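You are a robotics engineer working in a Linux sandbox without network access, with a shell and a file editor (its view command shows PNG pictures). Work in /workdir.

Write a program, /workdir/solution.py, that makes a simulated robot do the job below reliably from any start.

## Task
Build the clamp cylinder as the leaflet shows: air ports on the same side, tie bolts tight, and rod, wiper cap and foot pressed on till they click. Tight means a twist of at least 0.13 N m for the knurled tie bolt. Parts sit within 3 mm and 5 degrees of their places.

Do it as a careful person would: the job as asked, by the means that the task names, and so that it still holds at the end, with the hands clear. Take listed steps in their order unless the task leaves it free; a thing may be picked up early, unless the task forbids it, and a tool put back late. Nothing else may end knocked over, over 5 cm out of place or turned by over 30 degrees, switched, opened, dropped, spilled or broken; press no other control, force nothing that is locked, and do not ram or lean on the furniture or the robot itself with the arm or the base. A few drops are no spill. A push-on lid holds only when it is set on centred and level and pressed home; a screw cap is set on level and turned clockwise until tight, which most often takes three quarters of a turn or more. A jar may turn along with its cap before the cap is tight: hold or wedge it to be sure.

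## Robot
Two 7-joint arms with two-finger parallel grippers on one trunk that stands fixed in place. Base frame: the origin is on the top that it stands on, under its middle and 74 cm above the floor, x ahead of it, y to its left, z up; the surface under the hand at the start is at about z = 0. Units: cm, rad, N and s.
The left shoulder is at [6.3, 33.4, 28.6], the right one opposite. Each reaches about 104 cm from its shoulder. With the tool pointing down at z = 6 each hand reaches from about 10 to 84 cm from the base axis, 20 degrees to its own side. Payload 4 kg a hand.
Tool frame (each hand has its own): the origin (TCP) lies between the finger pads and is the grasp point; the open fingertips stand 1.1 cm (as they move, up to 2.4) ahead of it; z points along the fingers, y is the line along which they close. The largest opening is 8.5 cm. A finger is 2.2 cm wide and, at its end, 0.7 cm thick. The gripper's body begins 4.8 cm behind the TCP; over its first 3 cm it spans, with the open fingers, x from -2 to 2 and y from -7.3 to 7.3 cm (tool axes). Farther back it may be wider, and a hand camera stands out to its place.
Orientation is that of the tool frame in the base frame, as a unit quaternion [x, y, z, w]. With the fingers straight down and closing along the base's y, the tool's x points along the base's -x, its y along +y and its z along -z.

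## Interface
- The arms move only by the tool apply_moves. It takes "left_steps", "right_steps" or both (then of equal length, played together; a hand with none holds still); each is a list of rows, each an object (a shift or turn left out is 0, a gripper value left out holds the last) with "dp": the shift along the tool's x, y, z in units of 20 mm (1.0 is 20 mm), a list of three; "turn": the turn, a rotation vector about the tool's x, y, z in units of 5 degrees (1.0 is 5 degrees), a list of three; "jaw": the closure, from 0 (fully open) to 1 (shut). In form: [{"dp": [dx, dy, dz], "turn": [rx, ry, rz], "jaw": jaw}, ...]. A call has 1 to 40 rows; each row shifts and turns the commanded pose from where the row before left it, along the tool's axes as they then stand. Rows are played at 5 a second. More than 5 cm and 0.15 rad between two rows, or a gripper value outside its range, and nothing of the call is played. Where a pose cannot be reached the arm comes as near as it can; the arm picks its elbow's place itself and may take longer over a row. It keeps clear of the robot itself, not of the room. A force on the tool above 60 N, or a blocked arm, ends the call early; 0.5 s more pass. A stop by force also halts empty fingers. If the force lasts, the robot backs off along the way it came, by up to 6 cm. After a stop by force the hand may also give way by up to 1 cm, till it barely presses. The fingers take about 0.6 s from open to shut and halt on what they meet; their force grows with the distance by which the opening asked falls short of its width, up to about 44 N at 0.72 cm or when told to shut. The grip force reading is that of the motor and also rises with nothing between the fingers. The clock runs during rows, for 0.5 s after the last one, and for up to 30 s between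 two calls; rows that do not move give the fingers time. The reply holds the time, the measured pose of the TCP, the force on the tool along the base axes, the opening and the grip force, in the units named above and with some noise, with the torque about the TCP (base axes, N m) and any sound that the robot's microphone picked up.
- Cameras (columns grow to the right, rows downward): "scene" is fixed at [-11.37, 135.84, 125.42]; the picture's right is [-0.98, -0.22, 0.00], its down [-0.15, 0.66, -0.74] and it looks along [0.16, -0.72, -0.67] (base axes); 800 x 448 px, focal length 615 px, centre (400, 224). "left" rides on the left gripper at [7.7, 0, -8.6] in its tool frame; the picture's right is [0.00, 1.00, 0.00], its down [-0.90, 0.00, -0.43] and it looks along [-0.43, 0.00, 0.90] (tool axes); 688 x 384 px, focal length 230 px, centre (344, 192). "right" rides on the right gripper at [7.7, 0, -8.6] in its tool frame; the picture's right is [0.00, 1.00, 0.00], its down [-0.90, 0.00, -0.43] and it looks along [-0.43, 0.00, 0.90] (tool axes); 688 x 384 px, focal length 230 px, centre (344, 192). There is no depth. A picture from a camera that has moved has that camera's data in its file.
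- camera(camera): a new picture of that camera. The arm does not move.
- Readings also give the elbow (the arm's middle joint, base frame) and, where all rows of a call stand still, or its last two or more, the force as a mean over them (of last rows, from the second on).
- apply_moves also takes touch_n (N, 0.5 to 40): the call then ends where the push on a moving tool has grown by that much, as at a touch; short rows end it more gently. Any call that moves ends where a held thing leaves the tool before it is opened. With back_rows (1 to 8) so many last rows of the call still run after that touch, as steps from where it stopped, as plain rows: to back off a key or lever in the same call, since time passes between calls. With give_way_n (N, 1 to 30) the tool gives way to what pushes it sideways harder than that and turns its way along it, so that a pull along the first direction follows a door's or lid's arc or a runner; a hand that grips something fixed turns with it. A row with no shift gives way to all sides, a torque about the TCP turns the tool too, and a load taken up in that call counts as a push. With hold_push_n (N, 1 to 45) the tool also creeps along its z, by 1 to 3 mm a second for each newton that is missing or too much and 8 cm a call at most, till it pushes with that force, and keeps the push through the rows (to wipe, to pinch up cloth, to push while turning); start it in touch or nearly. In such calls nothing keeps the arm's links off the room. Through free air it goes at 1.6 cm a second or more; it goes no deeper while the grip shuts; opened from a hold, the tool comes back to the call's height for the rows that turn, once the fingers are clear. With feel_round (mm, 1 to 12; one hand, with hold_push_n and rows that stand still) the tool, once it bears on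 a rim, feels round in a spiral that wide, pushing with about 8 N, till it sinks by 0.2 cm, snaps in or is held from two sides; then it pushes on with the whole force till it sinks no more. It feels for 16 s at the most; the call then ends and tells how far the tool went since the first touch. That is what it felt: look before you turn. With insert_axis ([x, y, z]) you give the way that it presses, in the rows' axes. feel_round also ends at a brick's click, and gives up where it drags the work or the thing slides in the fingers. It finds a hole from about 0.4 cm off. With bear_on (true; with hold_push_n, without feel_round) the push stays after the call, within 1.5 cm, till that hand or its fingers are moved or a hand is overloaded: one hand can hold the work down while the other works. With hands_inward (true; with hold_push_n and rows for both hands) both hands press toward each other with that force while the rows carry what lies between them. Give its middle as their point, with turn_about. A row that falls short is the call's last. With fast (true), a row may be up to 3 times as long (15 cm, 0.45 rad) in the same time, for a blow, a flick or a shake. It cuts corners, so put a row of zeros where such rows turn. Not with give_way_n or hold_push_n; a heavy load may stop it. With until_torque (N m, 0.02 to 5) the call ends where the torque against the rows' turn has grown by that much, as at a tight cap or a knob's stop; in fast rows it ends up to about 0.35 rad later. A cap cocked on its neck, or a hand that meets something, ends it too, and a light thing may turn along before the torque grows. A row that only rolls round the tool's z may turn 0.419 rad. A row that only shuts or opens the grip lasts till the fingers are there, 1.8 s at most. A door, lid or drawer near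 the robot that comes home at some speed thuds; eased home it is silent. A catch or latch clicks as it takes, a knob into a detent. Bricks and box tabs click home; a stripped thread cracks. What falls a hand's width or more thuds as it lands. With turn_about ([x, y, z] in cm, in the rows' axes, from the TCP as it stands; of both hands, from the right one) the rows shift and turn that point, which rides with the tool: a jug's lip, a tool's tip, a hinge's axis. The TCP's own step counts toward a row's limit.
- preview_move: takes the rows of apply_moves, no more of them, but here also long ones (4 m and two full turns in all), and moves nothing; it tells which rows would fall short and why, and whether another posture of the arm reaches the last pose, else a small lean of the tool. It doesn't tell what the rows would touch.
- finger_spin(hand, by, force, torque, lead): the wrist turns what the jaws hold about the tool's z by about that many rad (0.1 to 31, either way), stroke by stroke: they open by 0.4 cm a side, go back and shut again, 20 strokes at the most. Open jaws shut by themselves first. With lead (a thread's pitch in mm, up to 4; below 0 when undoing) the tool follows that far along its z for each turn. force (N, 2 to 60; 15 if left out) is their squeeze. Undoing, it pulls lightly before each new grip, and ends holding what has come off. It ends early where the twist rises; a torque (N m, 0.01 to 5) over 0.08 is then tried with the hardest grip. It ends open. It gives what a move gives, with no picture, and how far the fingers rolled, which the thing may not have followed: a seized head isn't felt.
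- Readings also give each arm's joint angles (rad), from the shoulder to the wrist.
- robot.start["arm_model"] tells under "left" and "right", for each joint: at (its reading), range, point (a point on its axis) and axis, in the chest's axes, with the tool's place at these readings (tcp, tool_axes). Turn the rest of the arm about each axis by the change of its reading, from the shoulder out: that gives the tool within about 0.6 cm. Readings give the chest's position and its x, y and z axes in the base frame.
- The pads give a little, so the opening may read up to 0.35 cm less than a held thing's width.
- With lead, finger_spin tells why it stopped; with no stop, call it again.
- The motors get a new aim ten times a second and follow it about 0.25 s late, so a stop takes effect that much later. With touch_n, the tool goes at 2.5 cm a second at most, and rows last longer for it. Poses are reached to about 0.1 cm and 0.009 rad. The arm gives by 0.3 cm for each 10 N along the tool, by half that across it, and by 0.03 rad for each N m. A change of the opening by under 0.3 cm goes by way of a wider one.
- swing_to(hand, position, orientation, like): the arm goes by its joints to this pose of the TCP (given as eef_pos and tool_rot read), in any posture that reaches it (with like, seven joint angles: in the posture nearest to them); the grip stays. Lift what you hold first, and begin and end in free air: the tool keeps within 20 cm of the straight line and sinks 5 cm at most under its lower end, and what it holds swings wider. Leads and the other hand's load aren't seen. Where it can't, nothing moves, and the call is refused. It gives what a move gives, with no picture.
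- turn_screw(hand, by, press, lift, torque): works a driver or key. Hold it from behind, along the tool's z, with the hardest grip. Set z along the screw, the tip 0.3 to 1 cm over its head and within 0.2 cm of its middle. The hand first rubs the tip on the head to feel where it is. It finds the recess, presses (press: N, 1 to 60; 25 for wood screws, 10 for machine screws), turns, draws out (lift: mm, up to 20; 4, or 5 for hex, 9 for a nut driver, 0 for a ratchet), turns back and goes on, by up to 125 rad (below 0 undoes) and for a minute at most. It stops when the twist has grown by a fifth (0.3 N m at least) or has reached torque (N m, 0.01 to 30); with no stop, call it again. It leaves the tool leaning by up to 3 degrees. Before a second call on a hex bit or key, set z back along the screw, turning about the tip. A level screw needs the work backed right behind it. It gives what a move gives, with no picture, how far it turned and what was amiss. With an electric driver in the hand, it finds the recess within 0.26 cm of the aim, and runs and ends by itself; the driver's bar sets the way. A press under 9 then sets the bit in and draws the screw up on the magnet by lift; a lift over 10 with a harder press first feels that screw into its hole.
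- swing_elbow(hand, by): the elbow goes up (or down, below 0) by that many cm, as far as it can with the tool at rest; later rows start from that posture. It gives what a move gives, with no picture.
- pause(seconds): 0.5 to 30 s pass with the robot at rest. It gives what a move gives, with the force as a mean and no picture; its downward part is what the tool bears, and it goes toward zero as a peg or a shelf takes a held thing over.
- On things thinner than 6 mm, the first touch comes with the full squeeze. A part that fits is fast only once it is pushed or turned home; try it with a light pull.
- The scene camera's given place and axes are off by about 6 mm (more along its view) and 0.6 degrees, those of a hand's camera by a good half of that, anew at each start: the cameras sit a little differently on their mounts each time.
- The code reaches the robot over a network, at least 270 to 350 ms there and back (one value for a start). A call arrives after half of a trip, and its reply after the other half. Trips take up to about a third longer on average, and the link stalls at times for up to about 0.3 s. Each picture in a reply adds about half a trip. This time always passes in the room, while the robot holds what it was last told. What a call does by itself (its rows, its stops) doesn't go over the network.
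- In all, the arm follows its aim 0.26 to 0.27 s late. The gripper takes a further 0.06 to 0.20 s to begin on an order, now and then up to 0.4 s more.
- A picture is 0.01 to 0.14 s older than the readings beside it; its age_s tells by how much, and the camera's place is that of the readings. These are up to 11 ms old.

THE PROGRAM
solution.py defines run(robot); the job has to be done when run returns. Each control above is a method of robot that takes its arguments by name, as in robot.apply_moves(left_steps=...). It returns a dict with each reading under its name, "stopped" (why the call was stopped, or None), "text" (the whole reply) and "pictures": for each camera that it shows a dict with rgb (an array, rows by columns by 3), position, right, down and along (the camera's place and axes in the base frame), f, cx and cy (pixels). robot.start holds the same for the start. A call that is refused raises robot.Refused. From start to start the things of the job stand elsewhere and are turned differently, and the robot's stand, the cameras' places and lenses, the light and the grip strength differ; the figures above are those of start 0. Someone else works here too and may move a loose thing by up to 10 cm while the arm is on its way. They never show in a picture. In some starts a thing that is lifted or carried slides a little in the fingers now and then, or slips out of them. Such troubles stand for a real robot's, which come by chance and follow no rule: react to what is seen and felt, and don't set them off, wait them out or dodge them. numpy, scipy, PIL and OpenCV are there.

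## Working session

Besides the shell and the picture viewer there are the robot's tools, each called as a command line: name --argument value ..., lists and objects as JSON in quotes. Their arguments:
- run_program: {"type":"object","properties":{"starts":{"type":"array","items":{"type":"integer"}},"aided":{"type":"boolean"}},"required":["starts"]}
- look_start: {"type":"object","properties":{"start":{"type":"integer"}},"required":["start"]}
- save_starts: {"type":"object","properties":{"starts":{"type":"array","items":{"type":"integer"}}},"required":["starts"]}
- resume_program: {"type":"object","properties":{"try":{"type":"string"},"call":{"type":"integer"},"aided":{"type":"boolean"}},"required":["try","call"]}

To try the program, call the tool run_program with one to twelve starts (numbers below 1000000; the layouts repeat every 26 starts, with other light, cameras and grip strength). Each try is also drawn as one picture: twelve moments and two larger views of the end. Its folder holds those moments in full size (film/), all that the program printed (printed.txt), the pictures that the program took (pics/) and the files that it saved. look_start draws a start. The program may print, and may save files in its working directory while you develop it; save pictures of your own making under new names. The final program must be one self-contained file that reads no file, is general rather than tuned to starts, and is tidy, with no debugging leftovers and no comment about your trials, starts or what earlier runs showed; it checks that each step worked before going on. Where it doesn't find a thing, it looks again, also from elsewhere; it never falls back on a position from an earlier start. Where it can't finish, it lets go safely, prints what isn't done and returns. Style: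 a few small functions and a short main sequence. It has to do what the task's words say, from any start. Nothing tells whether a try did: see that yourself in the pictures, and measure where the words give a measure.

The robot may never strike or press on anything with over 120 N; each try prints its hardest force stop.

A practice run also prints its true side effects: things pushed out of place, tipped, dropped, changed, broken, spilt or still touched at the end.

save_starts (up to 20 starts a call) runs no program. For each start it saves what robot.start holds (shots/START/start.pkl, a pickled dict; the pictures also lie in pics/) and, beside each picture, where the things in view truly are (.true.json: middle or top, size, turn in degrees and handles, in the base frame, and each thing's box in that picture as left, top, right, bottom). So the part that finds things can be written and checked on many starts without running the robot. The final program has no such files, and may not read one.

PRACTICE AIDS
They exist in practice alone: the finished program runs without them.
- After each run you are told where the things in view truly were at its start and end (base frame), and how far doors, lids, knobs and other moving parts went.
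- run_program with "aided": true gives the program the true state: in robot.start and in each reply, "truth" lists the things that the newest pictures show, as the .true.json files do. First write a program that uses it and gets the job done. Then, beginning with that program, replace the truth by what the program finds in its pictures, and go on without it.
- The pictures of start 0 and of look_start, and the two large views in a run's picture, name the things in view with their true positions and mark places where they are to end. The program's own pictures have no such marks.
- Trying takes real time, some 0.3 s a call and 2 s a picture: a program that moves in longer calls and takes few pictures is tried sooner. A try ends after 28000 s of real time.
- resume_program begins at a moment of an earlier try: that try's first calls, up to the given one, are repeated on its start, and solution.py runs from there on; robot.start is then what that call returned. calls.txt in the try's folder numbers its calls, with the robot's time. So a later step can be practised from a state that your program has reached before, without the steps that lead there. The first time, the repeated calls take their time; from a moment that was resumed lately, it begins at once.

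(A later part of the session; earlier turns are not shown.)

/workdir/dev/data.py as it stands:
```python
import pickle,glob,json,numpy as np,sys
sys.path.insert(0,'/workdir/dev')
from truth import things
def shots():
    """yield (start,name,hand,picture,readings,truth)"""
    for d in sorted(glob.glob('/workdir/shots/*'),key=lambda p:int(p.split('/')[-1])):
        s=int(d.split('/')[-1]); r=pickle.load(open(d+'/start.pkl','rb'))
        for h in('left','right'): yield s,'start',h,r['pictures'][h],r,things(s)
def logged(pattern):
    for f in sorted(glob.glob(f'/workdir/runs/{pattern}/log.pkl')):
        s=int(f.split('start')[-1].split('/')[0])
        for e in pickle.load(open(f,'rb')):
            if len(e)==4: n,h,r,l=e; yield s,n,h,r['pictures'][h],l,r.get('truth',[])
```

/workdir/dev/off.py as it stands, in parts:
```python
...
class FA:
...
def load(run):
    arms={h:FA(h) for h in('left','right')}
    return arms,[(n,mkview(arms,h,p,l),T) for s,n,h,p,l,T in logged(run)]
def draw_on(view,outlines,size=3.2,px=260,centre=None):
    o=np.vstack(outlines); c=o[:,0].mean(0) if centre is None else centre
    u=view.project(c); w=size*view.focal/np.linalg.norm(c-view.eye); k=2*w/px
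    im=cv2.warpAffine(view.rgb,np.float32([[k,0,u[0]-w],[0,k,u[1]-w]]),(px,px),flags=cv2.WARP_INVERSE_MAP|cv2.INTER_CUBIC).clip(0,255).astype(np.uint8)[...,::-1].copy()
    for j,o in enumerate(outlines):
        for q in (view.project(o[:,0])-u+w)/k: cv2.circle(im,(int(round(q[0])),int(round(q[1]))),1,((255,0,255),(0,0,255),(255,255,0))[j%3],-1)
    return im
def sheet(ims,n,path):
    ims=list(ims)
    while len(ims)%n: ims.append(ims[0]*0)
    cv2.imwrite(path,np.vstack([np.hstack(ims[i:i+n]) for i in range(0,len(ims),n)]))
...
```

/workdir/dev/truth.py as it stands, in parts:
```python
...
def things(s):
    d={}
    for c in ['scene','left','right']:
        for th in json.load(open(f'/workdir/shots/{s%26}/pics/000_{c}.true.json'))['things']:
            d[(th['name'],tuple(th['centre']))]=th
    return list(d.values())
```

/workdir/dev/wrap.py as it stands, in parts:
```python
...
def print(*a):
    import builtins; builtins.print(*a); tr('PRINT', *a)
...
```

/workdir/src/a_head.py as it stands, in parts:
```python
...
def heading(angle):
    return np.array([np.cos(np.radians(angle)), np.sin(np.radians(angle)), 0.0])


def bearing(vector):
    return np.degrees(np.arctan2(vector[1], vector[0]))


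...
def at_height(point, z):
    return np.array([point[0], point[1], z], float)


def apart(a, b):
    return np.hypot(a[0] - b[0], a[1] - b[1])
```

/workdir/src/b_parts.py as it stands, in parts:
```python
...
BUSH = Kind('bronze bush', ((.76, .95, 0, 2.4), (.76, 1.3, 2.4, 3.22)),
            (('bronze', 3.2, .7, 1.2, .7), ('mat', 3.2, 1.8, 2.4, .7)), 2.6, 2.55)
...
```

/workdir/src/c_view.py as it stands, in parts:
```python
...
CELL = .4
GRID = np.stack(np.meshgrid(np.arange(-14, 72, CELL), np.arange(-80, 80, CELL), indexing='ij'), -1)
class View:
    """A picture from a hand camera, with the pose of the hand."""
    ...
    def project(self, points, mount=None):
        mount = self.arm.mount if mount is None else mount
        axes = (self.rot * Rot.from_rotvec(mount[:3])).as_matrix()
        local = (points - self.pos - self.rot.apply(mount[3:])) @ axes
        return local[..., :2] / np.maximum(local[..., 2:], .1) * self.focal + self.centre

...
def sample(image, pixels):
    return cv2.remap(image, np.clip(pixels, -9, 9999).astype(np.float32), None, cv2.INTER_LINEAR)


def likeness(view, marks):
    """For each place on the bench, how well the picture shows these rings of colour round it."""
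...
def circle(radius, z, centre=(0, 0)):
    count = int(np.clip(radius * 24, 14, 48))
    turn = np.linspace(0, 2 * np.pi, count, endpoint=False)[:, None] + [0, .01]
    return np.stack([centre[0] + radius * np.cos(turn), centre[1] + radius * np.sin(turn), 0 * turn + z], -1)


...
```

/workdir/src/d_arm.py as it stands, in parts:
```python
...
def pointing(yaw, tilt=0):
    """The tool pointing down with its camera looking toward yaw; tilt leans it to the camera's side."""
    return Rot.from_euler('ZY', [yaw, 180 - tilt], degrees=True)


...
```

```bash
cd /workdir; cut -c1-230 runs/014_start4/trace.txt | head -12; echo; grep -v lower runs/014_start21/trace.txt | cut -c1-250 | head -50; echo; tail -14 runs/014_start9/trace.txt | cut -c1-220
```

```text
   42.0    play right 8 {} [ 31.73 -31.43  35.65] -179.5 gap 8.51 0.1 F [-0.3, -0.4, -0.5] Mz 0.0  stopped in row 8 (right hand): the arm was blocked (upper arm on somet
   42.0    TRAVEL FAILED right [ 32 -33  36] 180 0 at [ 31.73 -31.43  35.65] -180 [1.279, -0.271, 0.906, 1.833, 0.237, 1.504, -0.405]
   42.0 PRINT stopped in row 8 (right hand): the arm was blocked (upper arm on something outside); the commanded pose is now the measured one
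   76.7    play right 8 {} [ 22.   -15.14  35.79] -179.5 gap 8.51 0.0 F [-0.6, 0.2, 0.3] Mz -0.02  stopped in row 4 (right hand): the arm was blocked (upper arm on somet
   76.7    TRAVEL FAILED right [ 32 -33  36] 180 0 at [ 22.   -15.14  35.79] -180 [2.035, -0.33, 0.826, 1.864, 0.253, 1.527, -1.243]
   76.7 PRINT stopped in row 4 (right hand): the arm was blocked (upper arm on something outside); the commanded pose is now the measured one
   79.1    play right 11 {} [ 37.06 -21.24  36.04] -179.8 gap 8.51 0.0 F [-0.7, -0.1, 0.0] Mz -0.01  stopped in row 8 (right hand): the arm was blocked (upper arm on somet
   79.1    TRAVEL FAILED right [ 46 -33  36] 180 0 at [ 37.06 -21.24  36.04] -180 [2.213, -0.367, 1.412, 1.677, 0.398, 1.532, -0.827]
   79.1 PRINT stopped in row 8 (right hand): the arm was blocked (upper arm on something outside); the commanded pose is now the measured one
   79.1 PRINT not done: stopped in row 8 (right hand): the arm was blocked (upper arm on something outside); the commanded pose is now the measured one
   83.1    play right 13 {} [ 36.92 -20.87  36.07] -179.1 gap 8.51 0.1 F [0.1, 0.0, 0.5] Mz -0.01  stopped in row 2 (right hand): the arm was blocked (upper arm on somet
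   83.1    TRAVEL FAILED right [ 24.3  -54.85  34.  ] 130.0 0 at [ 36.92 -20.87  36.07] -179 [2.211, -0.365, 1.4, 1.681, 0.398, 1.525, -0.824]

   41.0 stock 10 missing ['yellow buffer'] centre [26.  15.2  0. ] None
   87.6 stock 10 missing ['yellow buffer'] centre [26.02 15.    0.  ] 179.99
  101.0    elbow aside left 25 [29.77, 43.17, 61.6] [17.3  14.35 30.  ]
  105.9    elbow aside left 30 [-4.23, 65.43, 53.15] [21.86 48.96 30.  ]
  108.3    elbow aside left 27 [-5.89, 61.28, 57.43] [24.3  54.85 34.  ]
  111.8 stock 13 missing ['yellow buffer'] centre [26.02 15.    0.  ] 179.99
  111.8 == yellow buffer 
  128.1    elbow aside left 29 [43.36, 42.53, 45.42] [36.4  12.4   8.06]
  128.1   locate yellow buffer left -240 1 True [36.25 12.49  0.  ] moved 0.2  TRUE d=[-0.05  0.01] z=[0.0, 1.0] yaw=-151.0 tilt=0
  135.1   held left gap 3.58 35.4 hold [-0.11  0.    2.69]
  137.5    elbow aside left 29 [42.27, 39.08, 48.36] [26.07 14.91  7.19]
  137.5   over gate -240 bottom z 4.12 TRUE d=[0.07 0.04] z=[4.1, 5.1] yaw=-150.0 tilt=0
  142.7    play left 9 {'touch_n': 3.5} [26.   14.98  5.32] -239.8 gap 3.58 34.3 F [0.4, -0.2, 1.1] Mz 0.0  stopped in row 9 (left hand): the force on the tool changed by as much
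  144.5    play left 4 {'touch_n': 5} [26.06 14.91  5.33] -239.8 gap 3.58 34.5 F [-0.7, -1.4, 0.8] Mz -0.02  stopped in row 4 (left hand): the force on the tool changed by as much
  147.2   after TRUE d=[0.08 0.1 ] z=[2.6, 3.6] yaw=-150.0 tilt=0 
  147.2 == piston 
  147.2    cannot left [32.    1.6   7.69] left hand would fall short: row 4, 5, 7, 8 (row 4: joint 1 at its end (1 is at the shoulder); short by 0.6 cm and 0.017 rad; another posture of the arm reaches the last pose)
  147.2    cannot left [32.    1.6   7.69] left hand would fall short: row 9, 10, 11, 13, 14 (row 9: joint 1 at its end (1 is at the shoulder); short by 1.5 cm and 0.14 rad; another posture of the arm reaches the last pose)
  147.2    cannot left [32.    1.6   7.69] left hand would fall short: row 11, 12, 13, 14, 16, 17 (row 11: joint 1 at its end (1 is at the shoulder); short by 1.0 cm and 0.122 rad; another posture of the arm reaches the last pose)
  147.2    cannot left [32.    1.6   7.69] left hand would fall short: row 14, 15, 16, 17, 18, 20, 21 (row 14: joint 1 at its end (1 is at the shoulder); short by 0.6 cm and 0.07 rad; another posture of the arm reaches the last pose)
  155.3    elbow aside left 27 [-5.77, 60.98, 57.53] [24.3  54.85 34.  ]
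  159.7   locate piston right -110 0 True [32.02  1.55  2.4 ] moved 0.1  TRUE d=[-0.02 -0.05] z=[2.4, 7.2] yaw=-90.0 tilt=0
  168.1   held right gap 2.38 34.8 hold [-0.06 -0.    5.32]
  170.3   over gate -105 bottom z 5.51 TRUE d=[ 0.03 -0.01] z=[5.5, 10.4] yaw=-86.0 tilt=1
  177.4    play right 6 {'touch_n': 5} [26.02 15.04  7.32] -105.0 gap 2.38 34.5 F [0.4, 0.3, 0.3] Mz -0.01  stopped in row 6 (right hand): the force on the tool changed by as muc
  179.8   after TRUE d=[-0.02  0.  ] z=[2.0, 6.8] yaw=-86.0 tilt=0 
  179.8 == blue piston seal 
  189.4    elbow aside left 29 [30.52, 61.13, 48.0] [24.95 32.    8.27]
  189.4   locate blue piston seal left -180 18 True [22.55 32.12  0.  ] moved 0.2  TRUE d=[-0.05 -0.02] z=[0.0, 0.8] yaw=-5.0 tilt=0
  198.1   held left gap 4.84 34.5 hold [0.11 0.   2.54]
  202.3    elbow aside left 28 [-0.03, 72.96, 40.47] [25.04 60.17  4.45]
  205.4    play left 13 {'touch_n': 4} [25.02 59.99  2.5 ] -124.9 gap 4.84 35.0 F [0.5, 0.4, 0.6] Mz -0.03  stopped in row 12 (left hand): the force on the tool changed by as muc
  210.3    elbow aside left 29 [-3.98, 69.09, 48.07] [24.65 59.61  8.37]
  210.3   locate blue piston seal left -120 0 True [24.55 59.39  0.  ] moved 0.2  TRUE d=[ 0.05 -0.09] z=[0.0, 0.8] yaw=49.0 tilt=0
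  217.7   held left gap 4.85 34.9 hold [ 0.07 -0.    2.18]
  222.0    elbow aside left 26 [36.57, 40.49, 56.36] [25.95 15.02 10.48]
  222.0   over gate -195 bottom z 8.29 TRUE d=[0.05 0.09] z=[8.3, 9.1] yaw=-26.0 tilt=0
  230.0    play left 9 {'touch_n': 5} [26.01 15.04  6.56] -194.9 gap 4.85 35.0 F [0.3, 0.0, 1.5] Mz 0.02  stopped in row 9 (left hand): the force on the tool changed by as much
  232.7   after TRUE d=[0.08 0.  ] z=[4.4, 5.2] yaw=-26.0 tilt=0 
  232.7 == black guide ring 
  237.5   locate black guide ring left -110 0 True [44.75 36.99  0.  ] moved 0.2  TRUE d=[0.15 0.01] z=[0.0, 0.8] yaw=160.0 tilt=0
  245.7   held left gap 4.75 34.5 hold [-0.02  0.    2.28]
  249.3    elbow aside left 26 [36.56, 40.74, 56.91] [26.04 14.99 10.58]
  249.3   over gate -195 bottom z 8.18 TRUE d=[0.03 0.06] z=[8.2, 9.0] yaw=76.0 tilt=0
  256.8    play left 7 {'touch_n': 5} [26.   14.88  7.49] -194.7 gap 4.75 34.6 F [-0.5, 0.1, 1.5] Mz -0.02  stopped in row 7 (left hand): the force on the tool changed by as much
  259.8   after TRUE d=[-0.02 -0.1 ] z=[5.2, 6.0] yaw=76.0 tilt=0 
  259.8 == piston plate 
  264.8    elbow aside left 27 [-6.16, 59.76, 58.83] [24.3  54.85 34.  ]
  271.1   locate piston plate right -180 0 True [ 7.66 19.39  0.  ] moved 0.2  TRUE d=[-0.06 -0.09] z=[0.0, 0.8] yaw=89.0 tilt=0
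  281.5   held right gap 4.89 34.7 hold [-0.04 -0.    2.11]

  320.4    play right 16 {'touch_n': 18} [31.01  5.23 23.09] -149.8 gap 0.0 25.4 F [-0.7, -0.8, 1.3] Mz -0.02  stopped in row 16 (right hand): the force on the tool changed by as mu
  322.7   after TRUE d=[-0.01 -0.01] z=[5.5, 20.7] yaw=-40.0 tilt=0 
  322.7 == yellow buffer 
  331.2   locate yellow buffer left -140 25 True [15.19 40.01  0.  ] moved 0.0  TRUE d=[ 0.01 -0.01] z=[0.0, 1.0] yaw=-53.0 tilt=0
  341.6 PRINT the fingers missed the yellow buffer
  341.6 == yellow buffer 
  343.7   locate yellow buffer left -140 25 True [14.57 39.49  0.  ] moved 0.8  TRUE d=[0.03 0.01] z=[0.0, 1.0] yaw=-47.0 tilt=0
  350.2    play left 1 {} [15.43 40.26  3.55] -140.1 gap 0.0 26.1 F [-0.9, 0.0, 0.6] Mz -0.01  stopped in row 1 (left hand): the force on the tool passed its limit a
  350.2 PRINT stopped in row 1 (left hand): the force on the tool passed its limit at 60 N (the readings are from after the stop); the commanded pose is now the measured one
  350.2 == yellow buffer 
  352.1   locate yellow buffer left -140 31 True [14.1  38.99  0.  ] moved 0.7  TRUE d=[0.   0.01] z=[0.0, 1.0] yaw=-54.0 tilt=0
  360.5    play left 3 {} [16.09 40.7   4.65] -139.9 gap 0.0 26.4 F [-0.4, 0.6, 1.1] Mz -0.02  stopped in row 3 (left hand): the held thing left the tool; the comman
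  360.5 PRINT the yellow buffer slipped out of the fingers
  360.5 PRINT not done: the yellow buffer slipped out of the fingers
```

View /workdir/runs/014_start4/film.png

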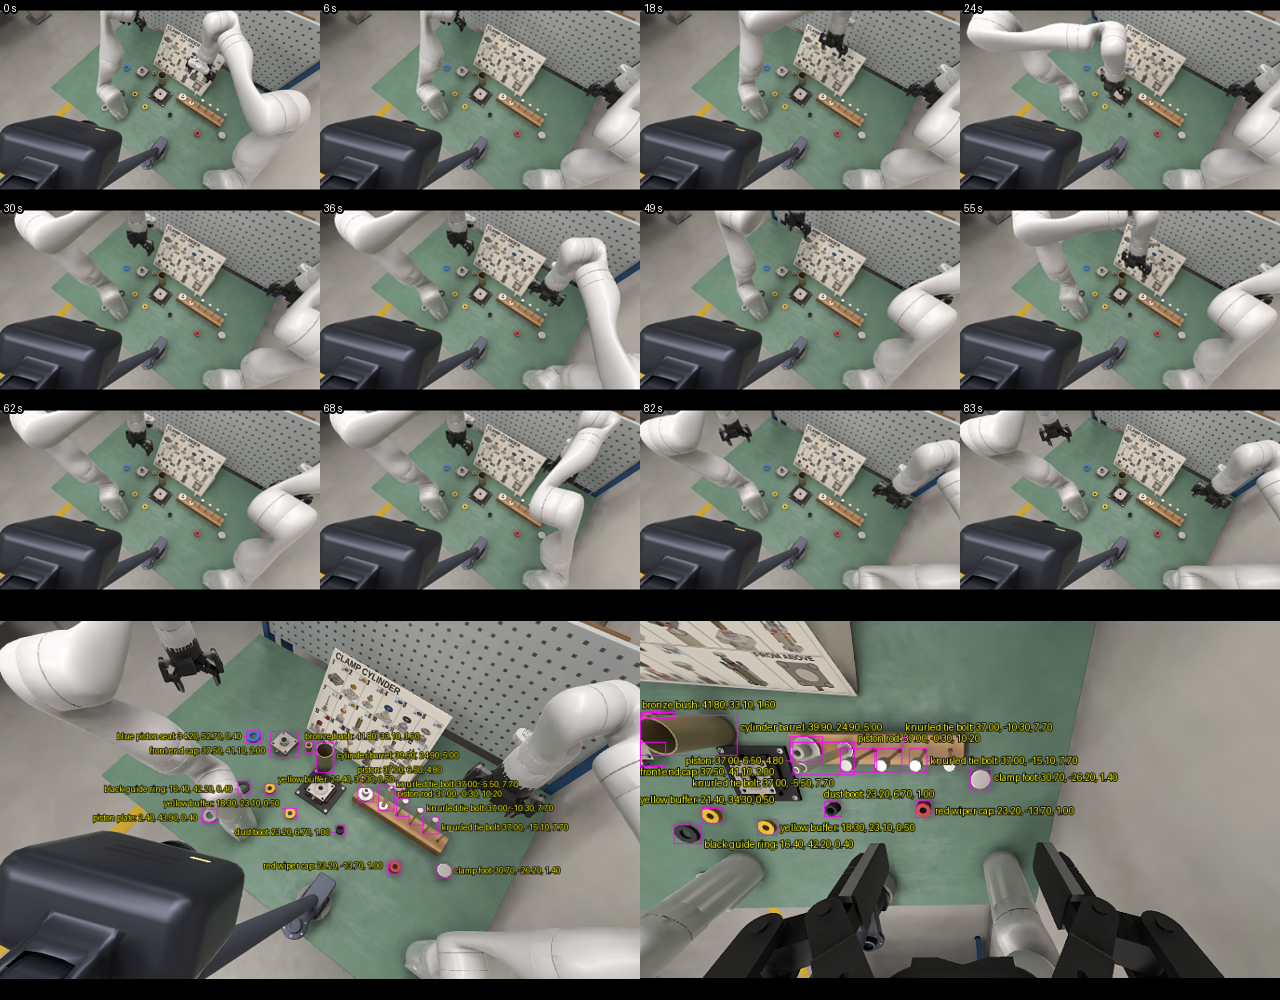

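```bash
cd /workdir; cat >> dev/off.py <<'E'
def load2(run):
    """views of a wrapped run: list of (entry, view), and the log dict"""
    d=pickle.load(open(f'/workdir/runs/{run}/log2.pkl','rb')); arms={h:FA(h) for h in('left','right')}
    for h in arms: arms[h].mount=d['mounts'][h]
    files=[f for f in sorted(glob.glob(f'/workdir/runs/{run}/pics/*.png'),key=lambda f:int(f.split('/')[-1].split('_')[0])) if not f.split('/')[-1].startswith('000')]
    assert len(files)==len(d['log']),(len(files),len(d['log']))
    class Lazy(dict):
        def __missing__(e,k):
            a=arms[e['side']]; a.pos=e['pos']; a.rot=Rot.from_quat(e['quat']); e['view']=View(a,dict(e['pic'],rgb=cv2.imread(e['file'])[...,::-1])); return e['view']
    return [Lazy(e,file=f) for e,f in zip(d['log'],files)],d
E
cat > tmp/t7.py <<'E'
exec(open('dev/off.py').read())
ims=[]
for run in ('014_start16','014_start21','014_start9'):
    L,d=load2(run); vs=[e['view'] for e in L[:10]]; s=int(run.split('start')[1])
    t=[t for t in things(s) if t['name']=='bronze bush'][0]; c=np.array(t['centre']); i,j=np.round((c[:2]-GRID[0,0])/CELL).astype(int)
    print(run,[round(float(likeness(v,BUSH.marks)[i-1:i+2,j-1:j+2].max()),2) for v in vs])
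    for v in vs[:4]+vs[6:8]:
        ims.append(draw_on(v,[circle(.01,0)],size=3,px=160,centre=c+[0,0,1]))
    v=vs[2]; print(sample(v.tint,v.project(circle(1.0,3.2,c[:2])[None,::4,0]))[0].T)
sheet(ims,6,'tmp/a.png')
E
python3 tmp/t7.py; grep -A16 "== front end" runs/014_start16/trace.txt | cut -c1-150 | grep -v play
```

```text
014_start16 [0.28, 0.15, 1.21, 1.21, 1.21, 0.15, 0.0, 1.21, 1.21, 1.21]
[[ 0.34  0.33  0.32  0.35  0.36  0.34]
 [-0.13 -0.13 -0.12 -0.14 -0.16 -0.14]
 [ 0.39  0.34  0.4   0.36  0.22  0.36]]
014_start21 [1.21, 1.21, 1.21, 1.17, 1.21, 1.16, 1.21, 1.21, 0.92, 1.21]
[[ 0.33  0.32  0.32  0.31  0.32  0.31]
 [-0.16 -0.14 -0.14 -0.13 -0.15 -0.13]
 [ 0.36  0.39  0.36  0.43  0.4   0.44]]
014_start9 [0.0, 0.0, 0.59, 0.6, 1.21, 0.0, 0.0, 1.21, 1.21, 1.21]
[[ 0.2   0.19  0.2   0.19  0.19  0.21]
 [-0.01 -0.   -0.03  0.01 -0.01  0.  ]
 [ 0.6   0.61  0.6   0.61  0.6   0.6 ]]
  407.9 == front end cap 
  413.5   locate front end cap left -110 0 True [36.05 29.79  0.  ] moved 0.2 342.7 TRUE d=[ 0.55 -0.19] z=[0.0, 3.9] yaw=73.0 tilt=0
  425.6   held left gap 3.43 27.0 hold [-0.04 -0.    4.81]
  431.5   over gate 87 bottom z 22.23 TRUE d=[-0.65 -0.03] z=[22.2, 26.2] yaw=-90.0 tilt=0
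  434.1    lower 21.1 -> 20.98 aim [0. 0.] at [-0.05  0.11] F [-0.4, 0.4, -2.1] 
  436.8    lower 20.0 -> 20.06 aim [0. 0.] at [ 0.06 -0.02] F [0.7, -0.5, -2.9] 
  438.3    lower 19.7 -> 19.64 aim [0. 0.] at [-0.03 -0.02] F [0.1, 0.9, -2.5] 
  441.0    lower 18.6 -> 18.66 aim [0. 0.] at [-0.03  0.17] F [-0.1, 0.4, -2.5] 
  444.7    lower 13.0 -> 13.05 aim [0. 0.] at [ 0.01 -0.12] F [-0.1, -0.1, -2.4] 
  447.5    lower 12.0 -> 12.19 aim [0. 0.] at [-0.01 -0.03] F [0.2, -0.1, -2.5] STOP
  449.3    lower 11.9 -> 12.19 aim [0. 0.] at [0.06 0.07] F [-1.0, 0.0, -2.3] STOP
  452.1   after TRUE d=[-0.59 -0.  ] z=[12.2, 16.1] yaw=-90.0 tilt=0 
  452.1 == bronze bush 
  490.7 stock 10 missing ['bronze bush'] centre [ 30.99 -10.     0.  ] 180.03
  516.0 stock 13 missing ['bronze bush'] centre [ 30.99 -10.     0.  ] 180.03
```

View /workdir/tmp/a.png

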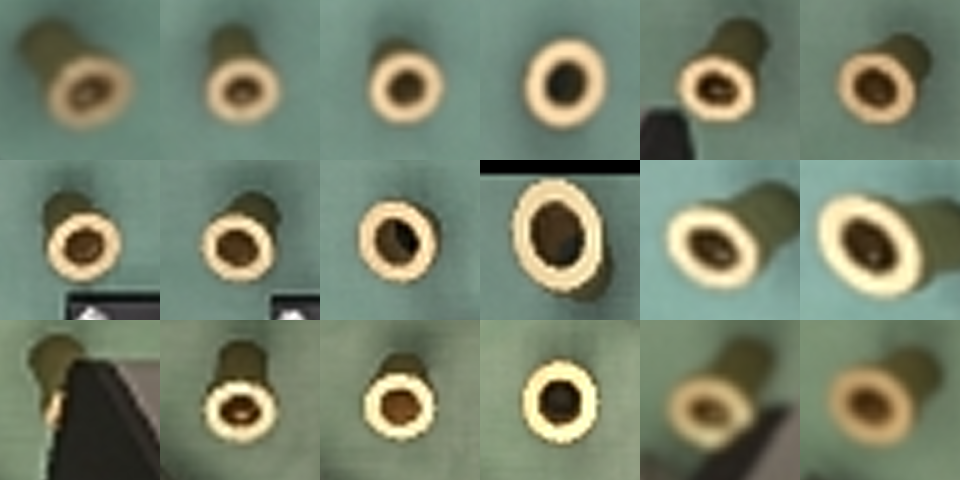

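```bash
cd /workdir; python3 - <<'E'
import pickle,numpy as np
r=pickle.load(open('shots/0/start.pkl','rb')); m=r['arm_model']['left']
print({k:v for k,v in m.items() if k not in('joints',)} if isinstance(m,dict) else m)
print([ (j['range'],j['point']) for j in m['joints']] if 'joints' in m else '')
import glob
for d in sorted(glob.glob('shots/*'),key=lambda p:int(p[6:]))[:26:2]:
    r=pickle.load(open(d+'/start.pkl','rb')); print(d,[ (np.round(r[h+'_eef_pos']).astype(int).tolist(),np.round(r[h+'_joint angles'][:3],1).tolist(),np.round(r[h+'_elbow'][:2]).astype(int).tolist()) for h in('left','right')])
E
```

```text
{'at': [0.6079, 0.23283, 1.03481, 1.53606, -0.20036, 1.4851, -2.70927], 'range': [[-3.05433, 3.05433], [-2.19911, 2.19911], [-3.05433, 3.05433], [0.03491, 2.53073], [-3.05433, 3.05433], [-2.04204, 2.04204], [-3.05433, 3.05433]], 'point': [[6.0, 33.0, -12.83], [6.31, 33.44, 0.0], [10.66, 31.19, 20.47], [14.89, 27.85, 40.82], [34.01, 35.97, 38.94], [43.6, 40.37, 38.05], [43.63, 40.37, 21.3]], 'axis': [[0.0, 0.0, -1.0], [0.5711, 0.8209, 0.0], [0.1895, -0.1318, 0.973], [-0.395, 0.897, 0.1984], [0.9049, 0.4171, -0.0841], [-0.4186, 0.9082, 0.0001], [0.0014, 0.0007, -1.0]], 'slides': [False, False, False, False, False, False, False], 'tcp': [43.65, 40.38, 7.1], 'tool_axes': [[-1.0, 0.0004, -0.0014], [0.0004, 1.0, 0.0007], [0.0014, 0.0007, -1.0]]}

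shots/0 [([44, 40, 36], [0.6, 0.2, 1.0], [15, 28]), ([45, -9, 31], [0.3, 0.4, -0.4], [22, -29])]
shots/2 [([43, 16, 31], [-0.1, 0.3, -0.7], [19, 35]), ([49, -24, 33], [-0.5, 0.6, -1.2], [24, -44])]
shots/4 [([47, 50, 30], [0.2, 0.4, 0.9], [23, 31]), ([38, 2, 33], [0.9, 0.4, 0.0], [17, -21])]
shots/6 [([46, 3, 38], [0.5, 0.5, -0.3], [24, 25]), ([46, -38, 33], [0.6, 0.3, 1.0], [17, -26])]
shots/8 [([46, 35, 28], [0.8, 0.4, 1.2], [20, 21]), ([37, -8, 35], [0.5, 0.2, -0.3], [14, -30])]
shots/10 [([45, 30, 27], [-0.8, 0.6, -1.4], [22, 51]), ([43, -16, 31], [-0.1, 0.3, -0.8], [19, -35])]
shots/12 [([42, 47, 33], [0.5, 0.3, 1.1], [17, 28]), ([38, -2, 32], [0.7, 0.3, -0.1], [16, -25])]
shots/14 [([40, 23, 35], [-0.8, 0.5, -1.6], [19, 47]), ([42, -18, 32], [-0.2, 0.3, -0.8], [17, -37])]
shots/16 [([54, -8, 30], [0.7, 0.9, 0.1], [30, 12]), ([39, -59, 35], [-0.4, 0.3, 0.3], [16, -38])]
shots/18 [([45, 30, 27], [-0.8, 0.6, -1.3], [21, 49]), ([43, -16, 28], [-0.1, 0.4, -0.8], [20, -35])]
shots/20 [([43, 16, 34], [0.1, 0.3, -0.4], [16, 32]), ([39, -25, 38], [2.1, -0.4, 1.4], [17, -47])]
shots/22 [([46, 1, 38], [0.6, 0.5, -0.1], [22, 22]), ([39, -38, 33], [1.9, -0.7, 1.2], [15, -59])]
shots/24 [([35, 13, 38], [0.2, 0.1, -0.4], [11, 33]), ([42, -19, 34], [-0.3, 0.3, -0.9], [16, -37])]
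```

```bash
cd /workdir; cat > tmp/t8.py <<'E'
exec(open('dev/off.py').read())
from scipy.optimize import least_squares
def fk(m,q):
    P=np.array([m['tcp'],m['point'][3]],float); R=Rot.from_matrix(np.array(m['tool_axes']).T)
    for j in range(6,-1,-1):
        r=Rot.from_rotvec(np.array(m['axis'][j])*(q[j]-m['at'][j])); n=2 if j<3 else 1
        P[:n]=r.apply(P[:n]-m['point'][j])+m['point'][j]; R=r*R
    return P+[0,0,28.57],R
def ik(m,p,R,q0):
    return least_squares(lambda q:np.r_[fk(m,q)[0][0]-p,30*(fk(m,q)[1].inv()*R).as_rotvec(),.3*(q-q0)],q0).x
for s in range(26):
    r=pickle.load(open(f'shots/{s}/start.pkl','rb')); out=[]
    for h,o in(('left',1),('right',-1)):
        m=r['arm_model'][h]; p=at_height(r[h+'_eef_pos'],36); sh=np.array([6.3,33.4*o,28.6]); az=bearing(p-sh)
        q0=ik(m,p,Rot.from_quat(r[h+'_tool_rot']),np.array(m['at']))
        p1=at_height(sh+max(40,apart(p,sh))*heading(az),36)
        q1=ik(m,p1,pointing(az+180),np.array([-o*np.radians(az),.3,0,1.4,0,1.4,0]))
        P=np.array([fk(m,q)[0] for q in np.linspace(q0,q1,15)])
        out.append('%s dev %s zmin %.0f elb %.0f/%.0f q1 %s'%(h[0],np.abs(P[:,0]-np.linspace(p,p1,15)).max(0)[:2].round(),P[:,0,2].min(),(P[:,1,1]*o).max(),P[0,1,1]*o,q1.round(1) if s<1 else ''))
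    if s in(0,14,18,20,22,25,19,7,15): print(s,*out)
E
python3 tmp/t8.py
```

```text
0 l dev [0. 0.] zmin 35 elb 35/28 q1 [-0.2  0.2  0.   1.4 -0.   1.5  0. ] r dev [0. 0.] zmin 36 elb 29/29 q1 [ 0.6  0.4  0.   1.2 -0.   1.5  0. ]
7 l dev [1. 1.] zmin 33 elb 44/44 q1  r dev [0. 0.] zmin 36 elb 32/32 q1 
14 l dev [1. 1.] zmin 32 elb 47/47 q1  r dev [0. 0.] zmin 35 elb 36/36 q1 
15 l dev [0. 0.] zmin 36 elb 24/24 q1  r dev [0. 0.] zmin 35 elb 36/28 q1 
18 l dev [1. 1.] zmin 33 elb 47/47 q1  r dev [0. 0.] zmin 35 elb 35/35 q1 
19 l dev [0. 0.] zmin 36 elb 16/16 q1  r dev [0. 0.] zmin 35 elb 37/31 q1 
20 l dev [0. 0.] zmin 36 elb 32/32 q1  r dev [3. 1.] zmin 36 elb 48/48 q1 
22 l dev [0. 0.] zmin 36 elb 22/22 q1  r dev [6. 3.] zmin 36 elb 58/58 q1 
25 l dev [0. 0.] zmin 36 elb 35/35 q1  r dev [0. 0.] zmin 35 elb 36/36 q1 
```

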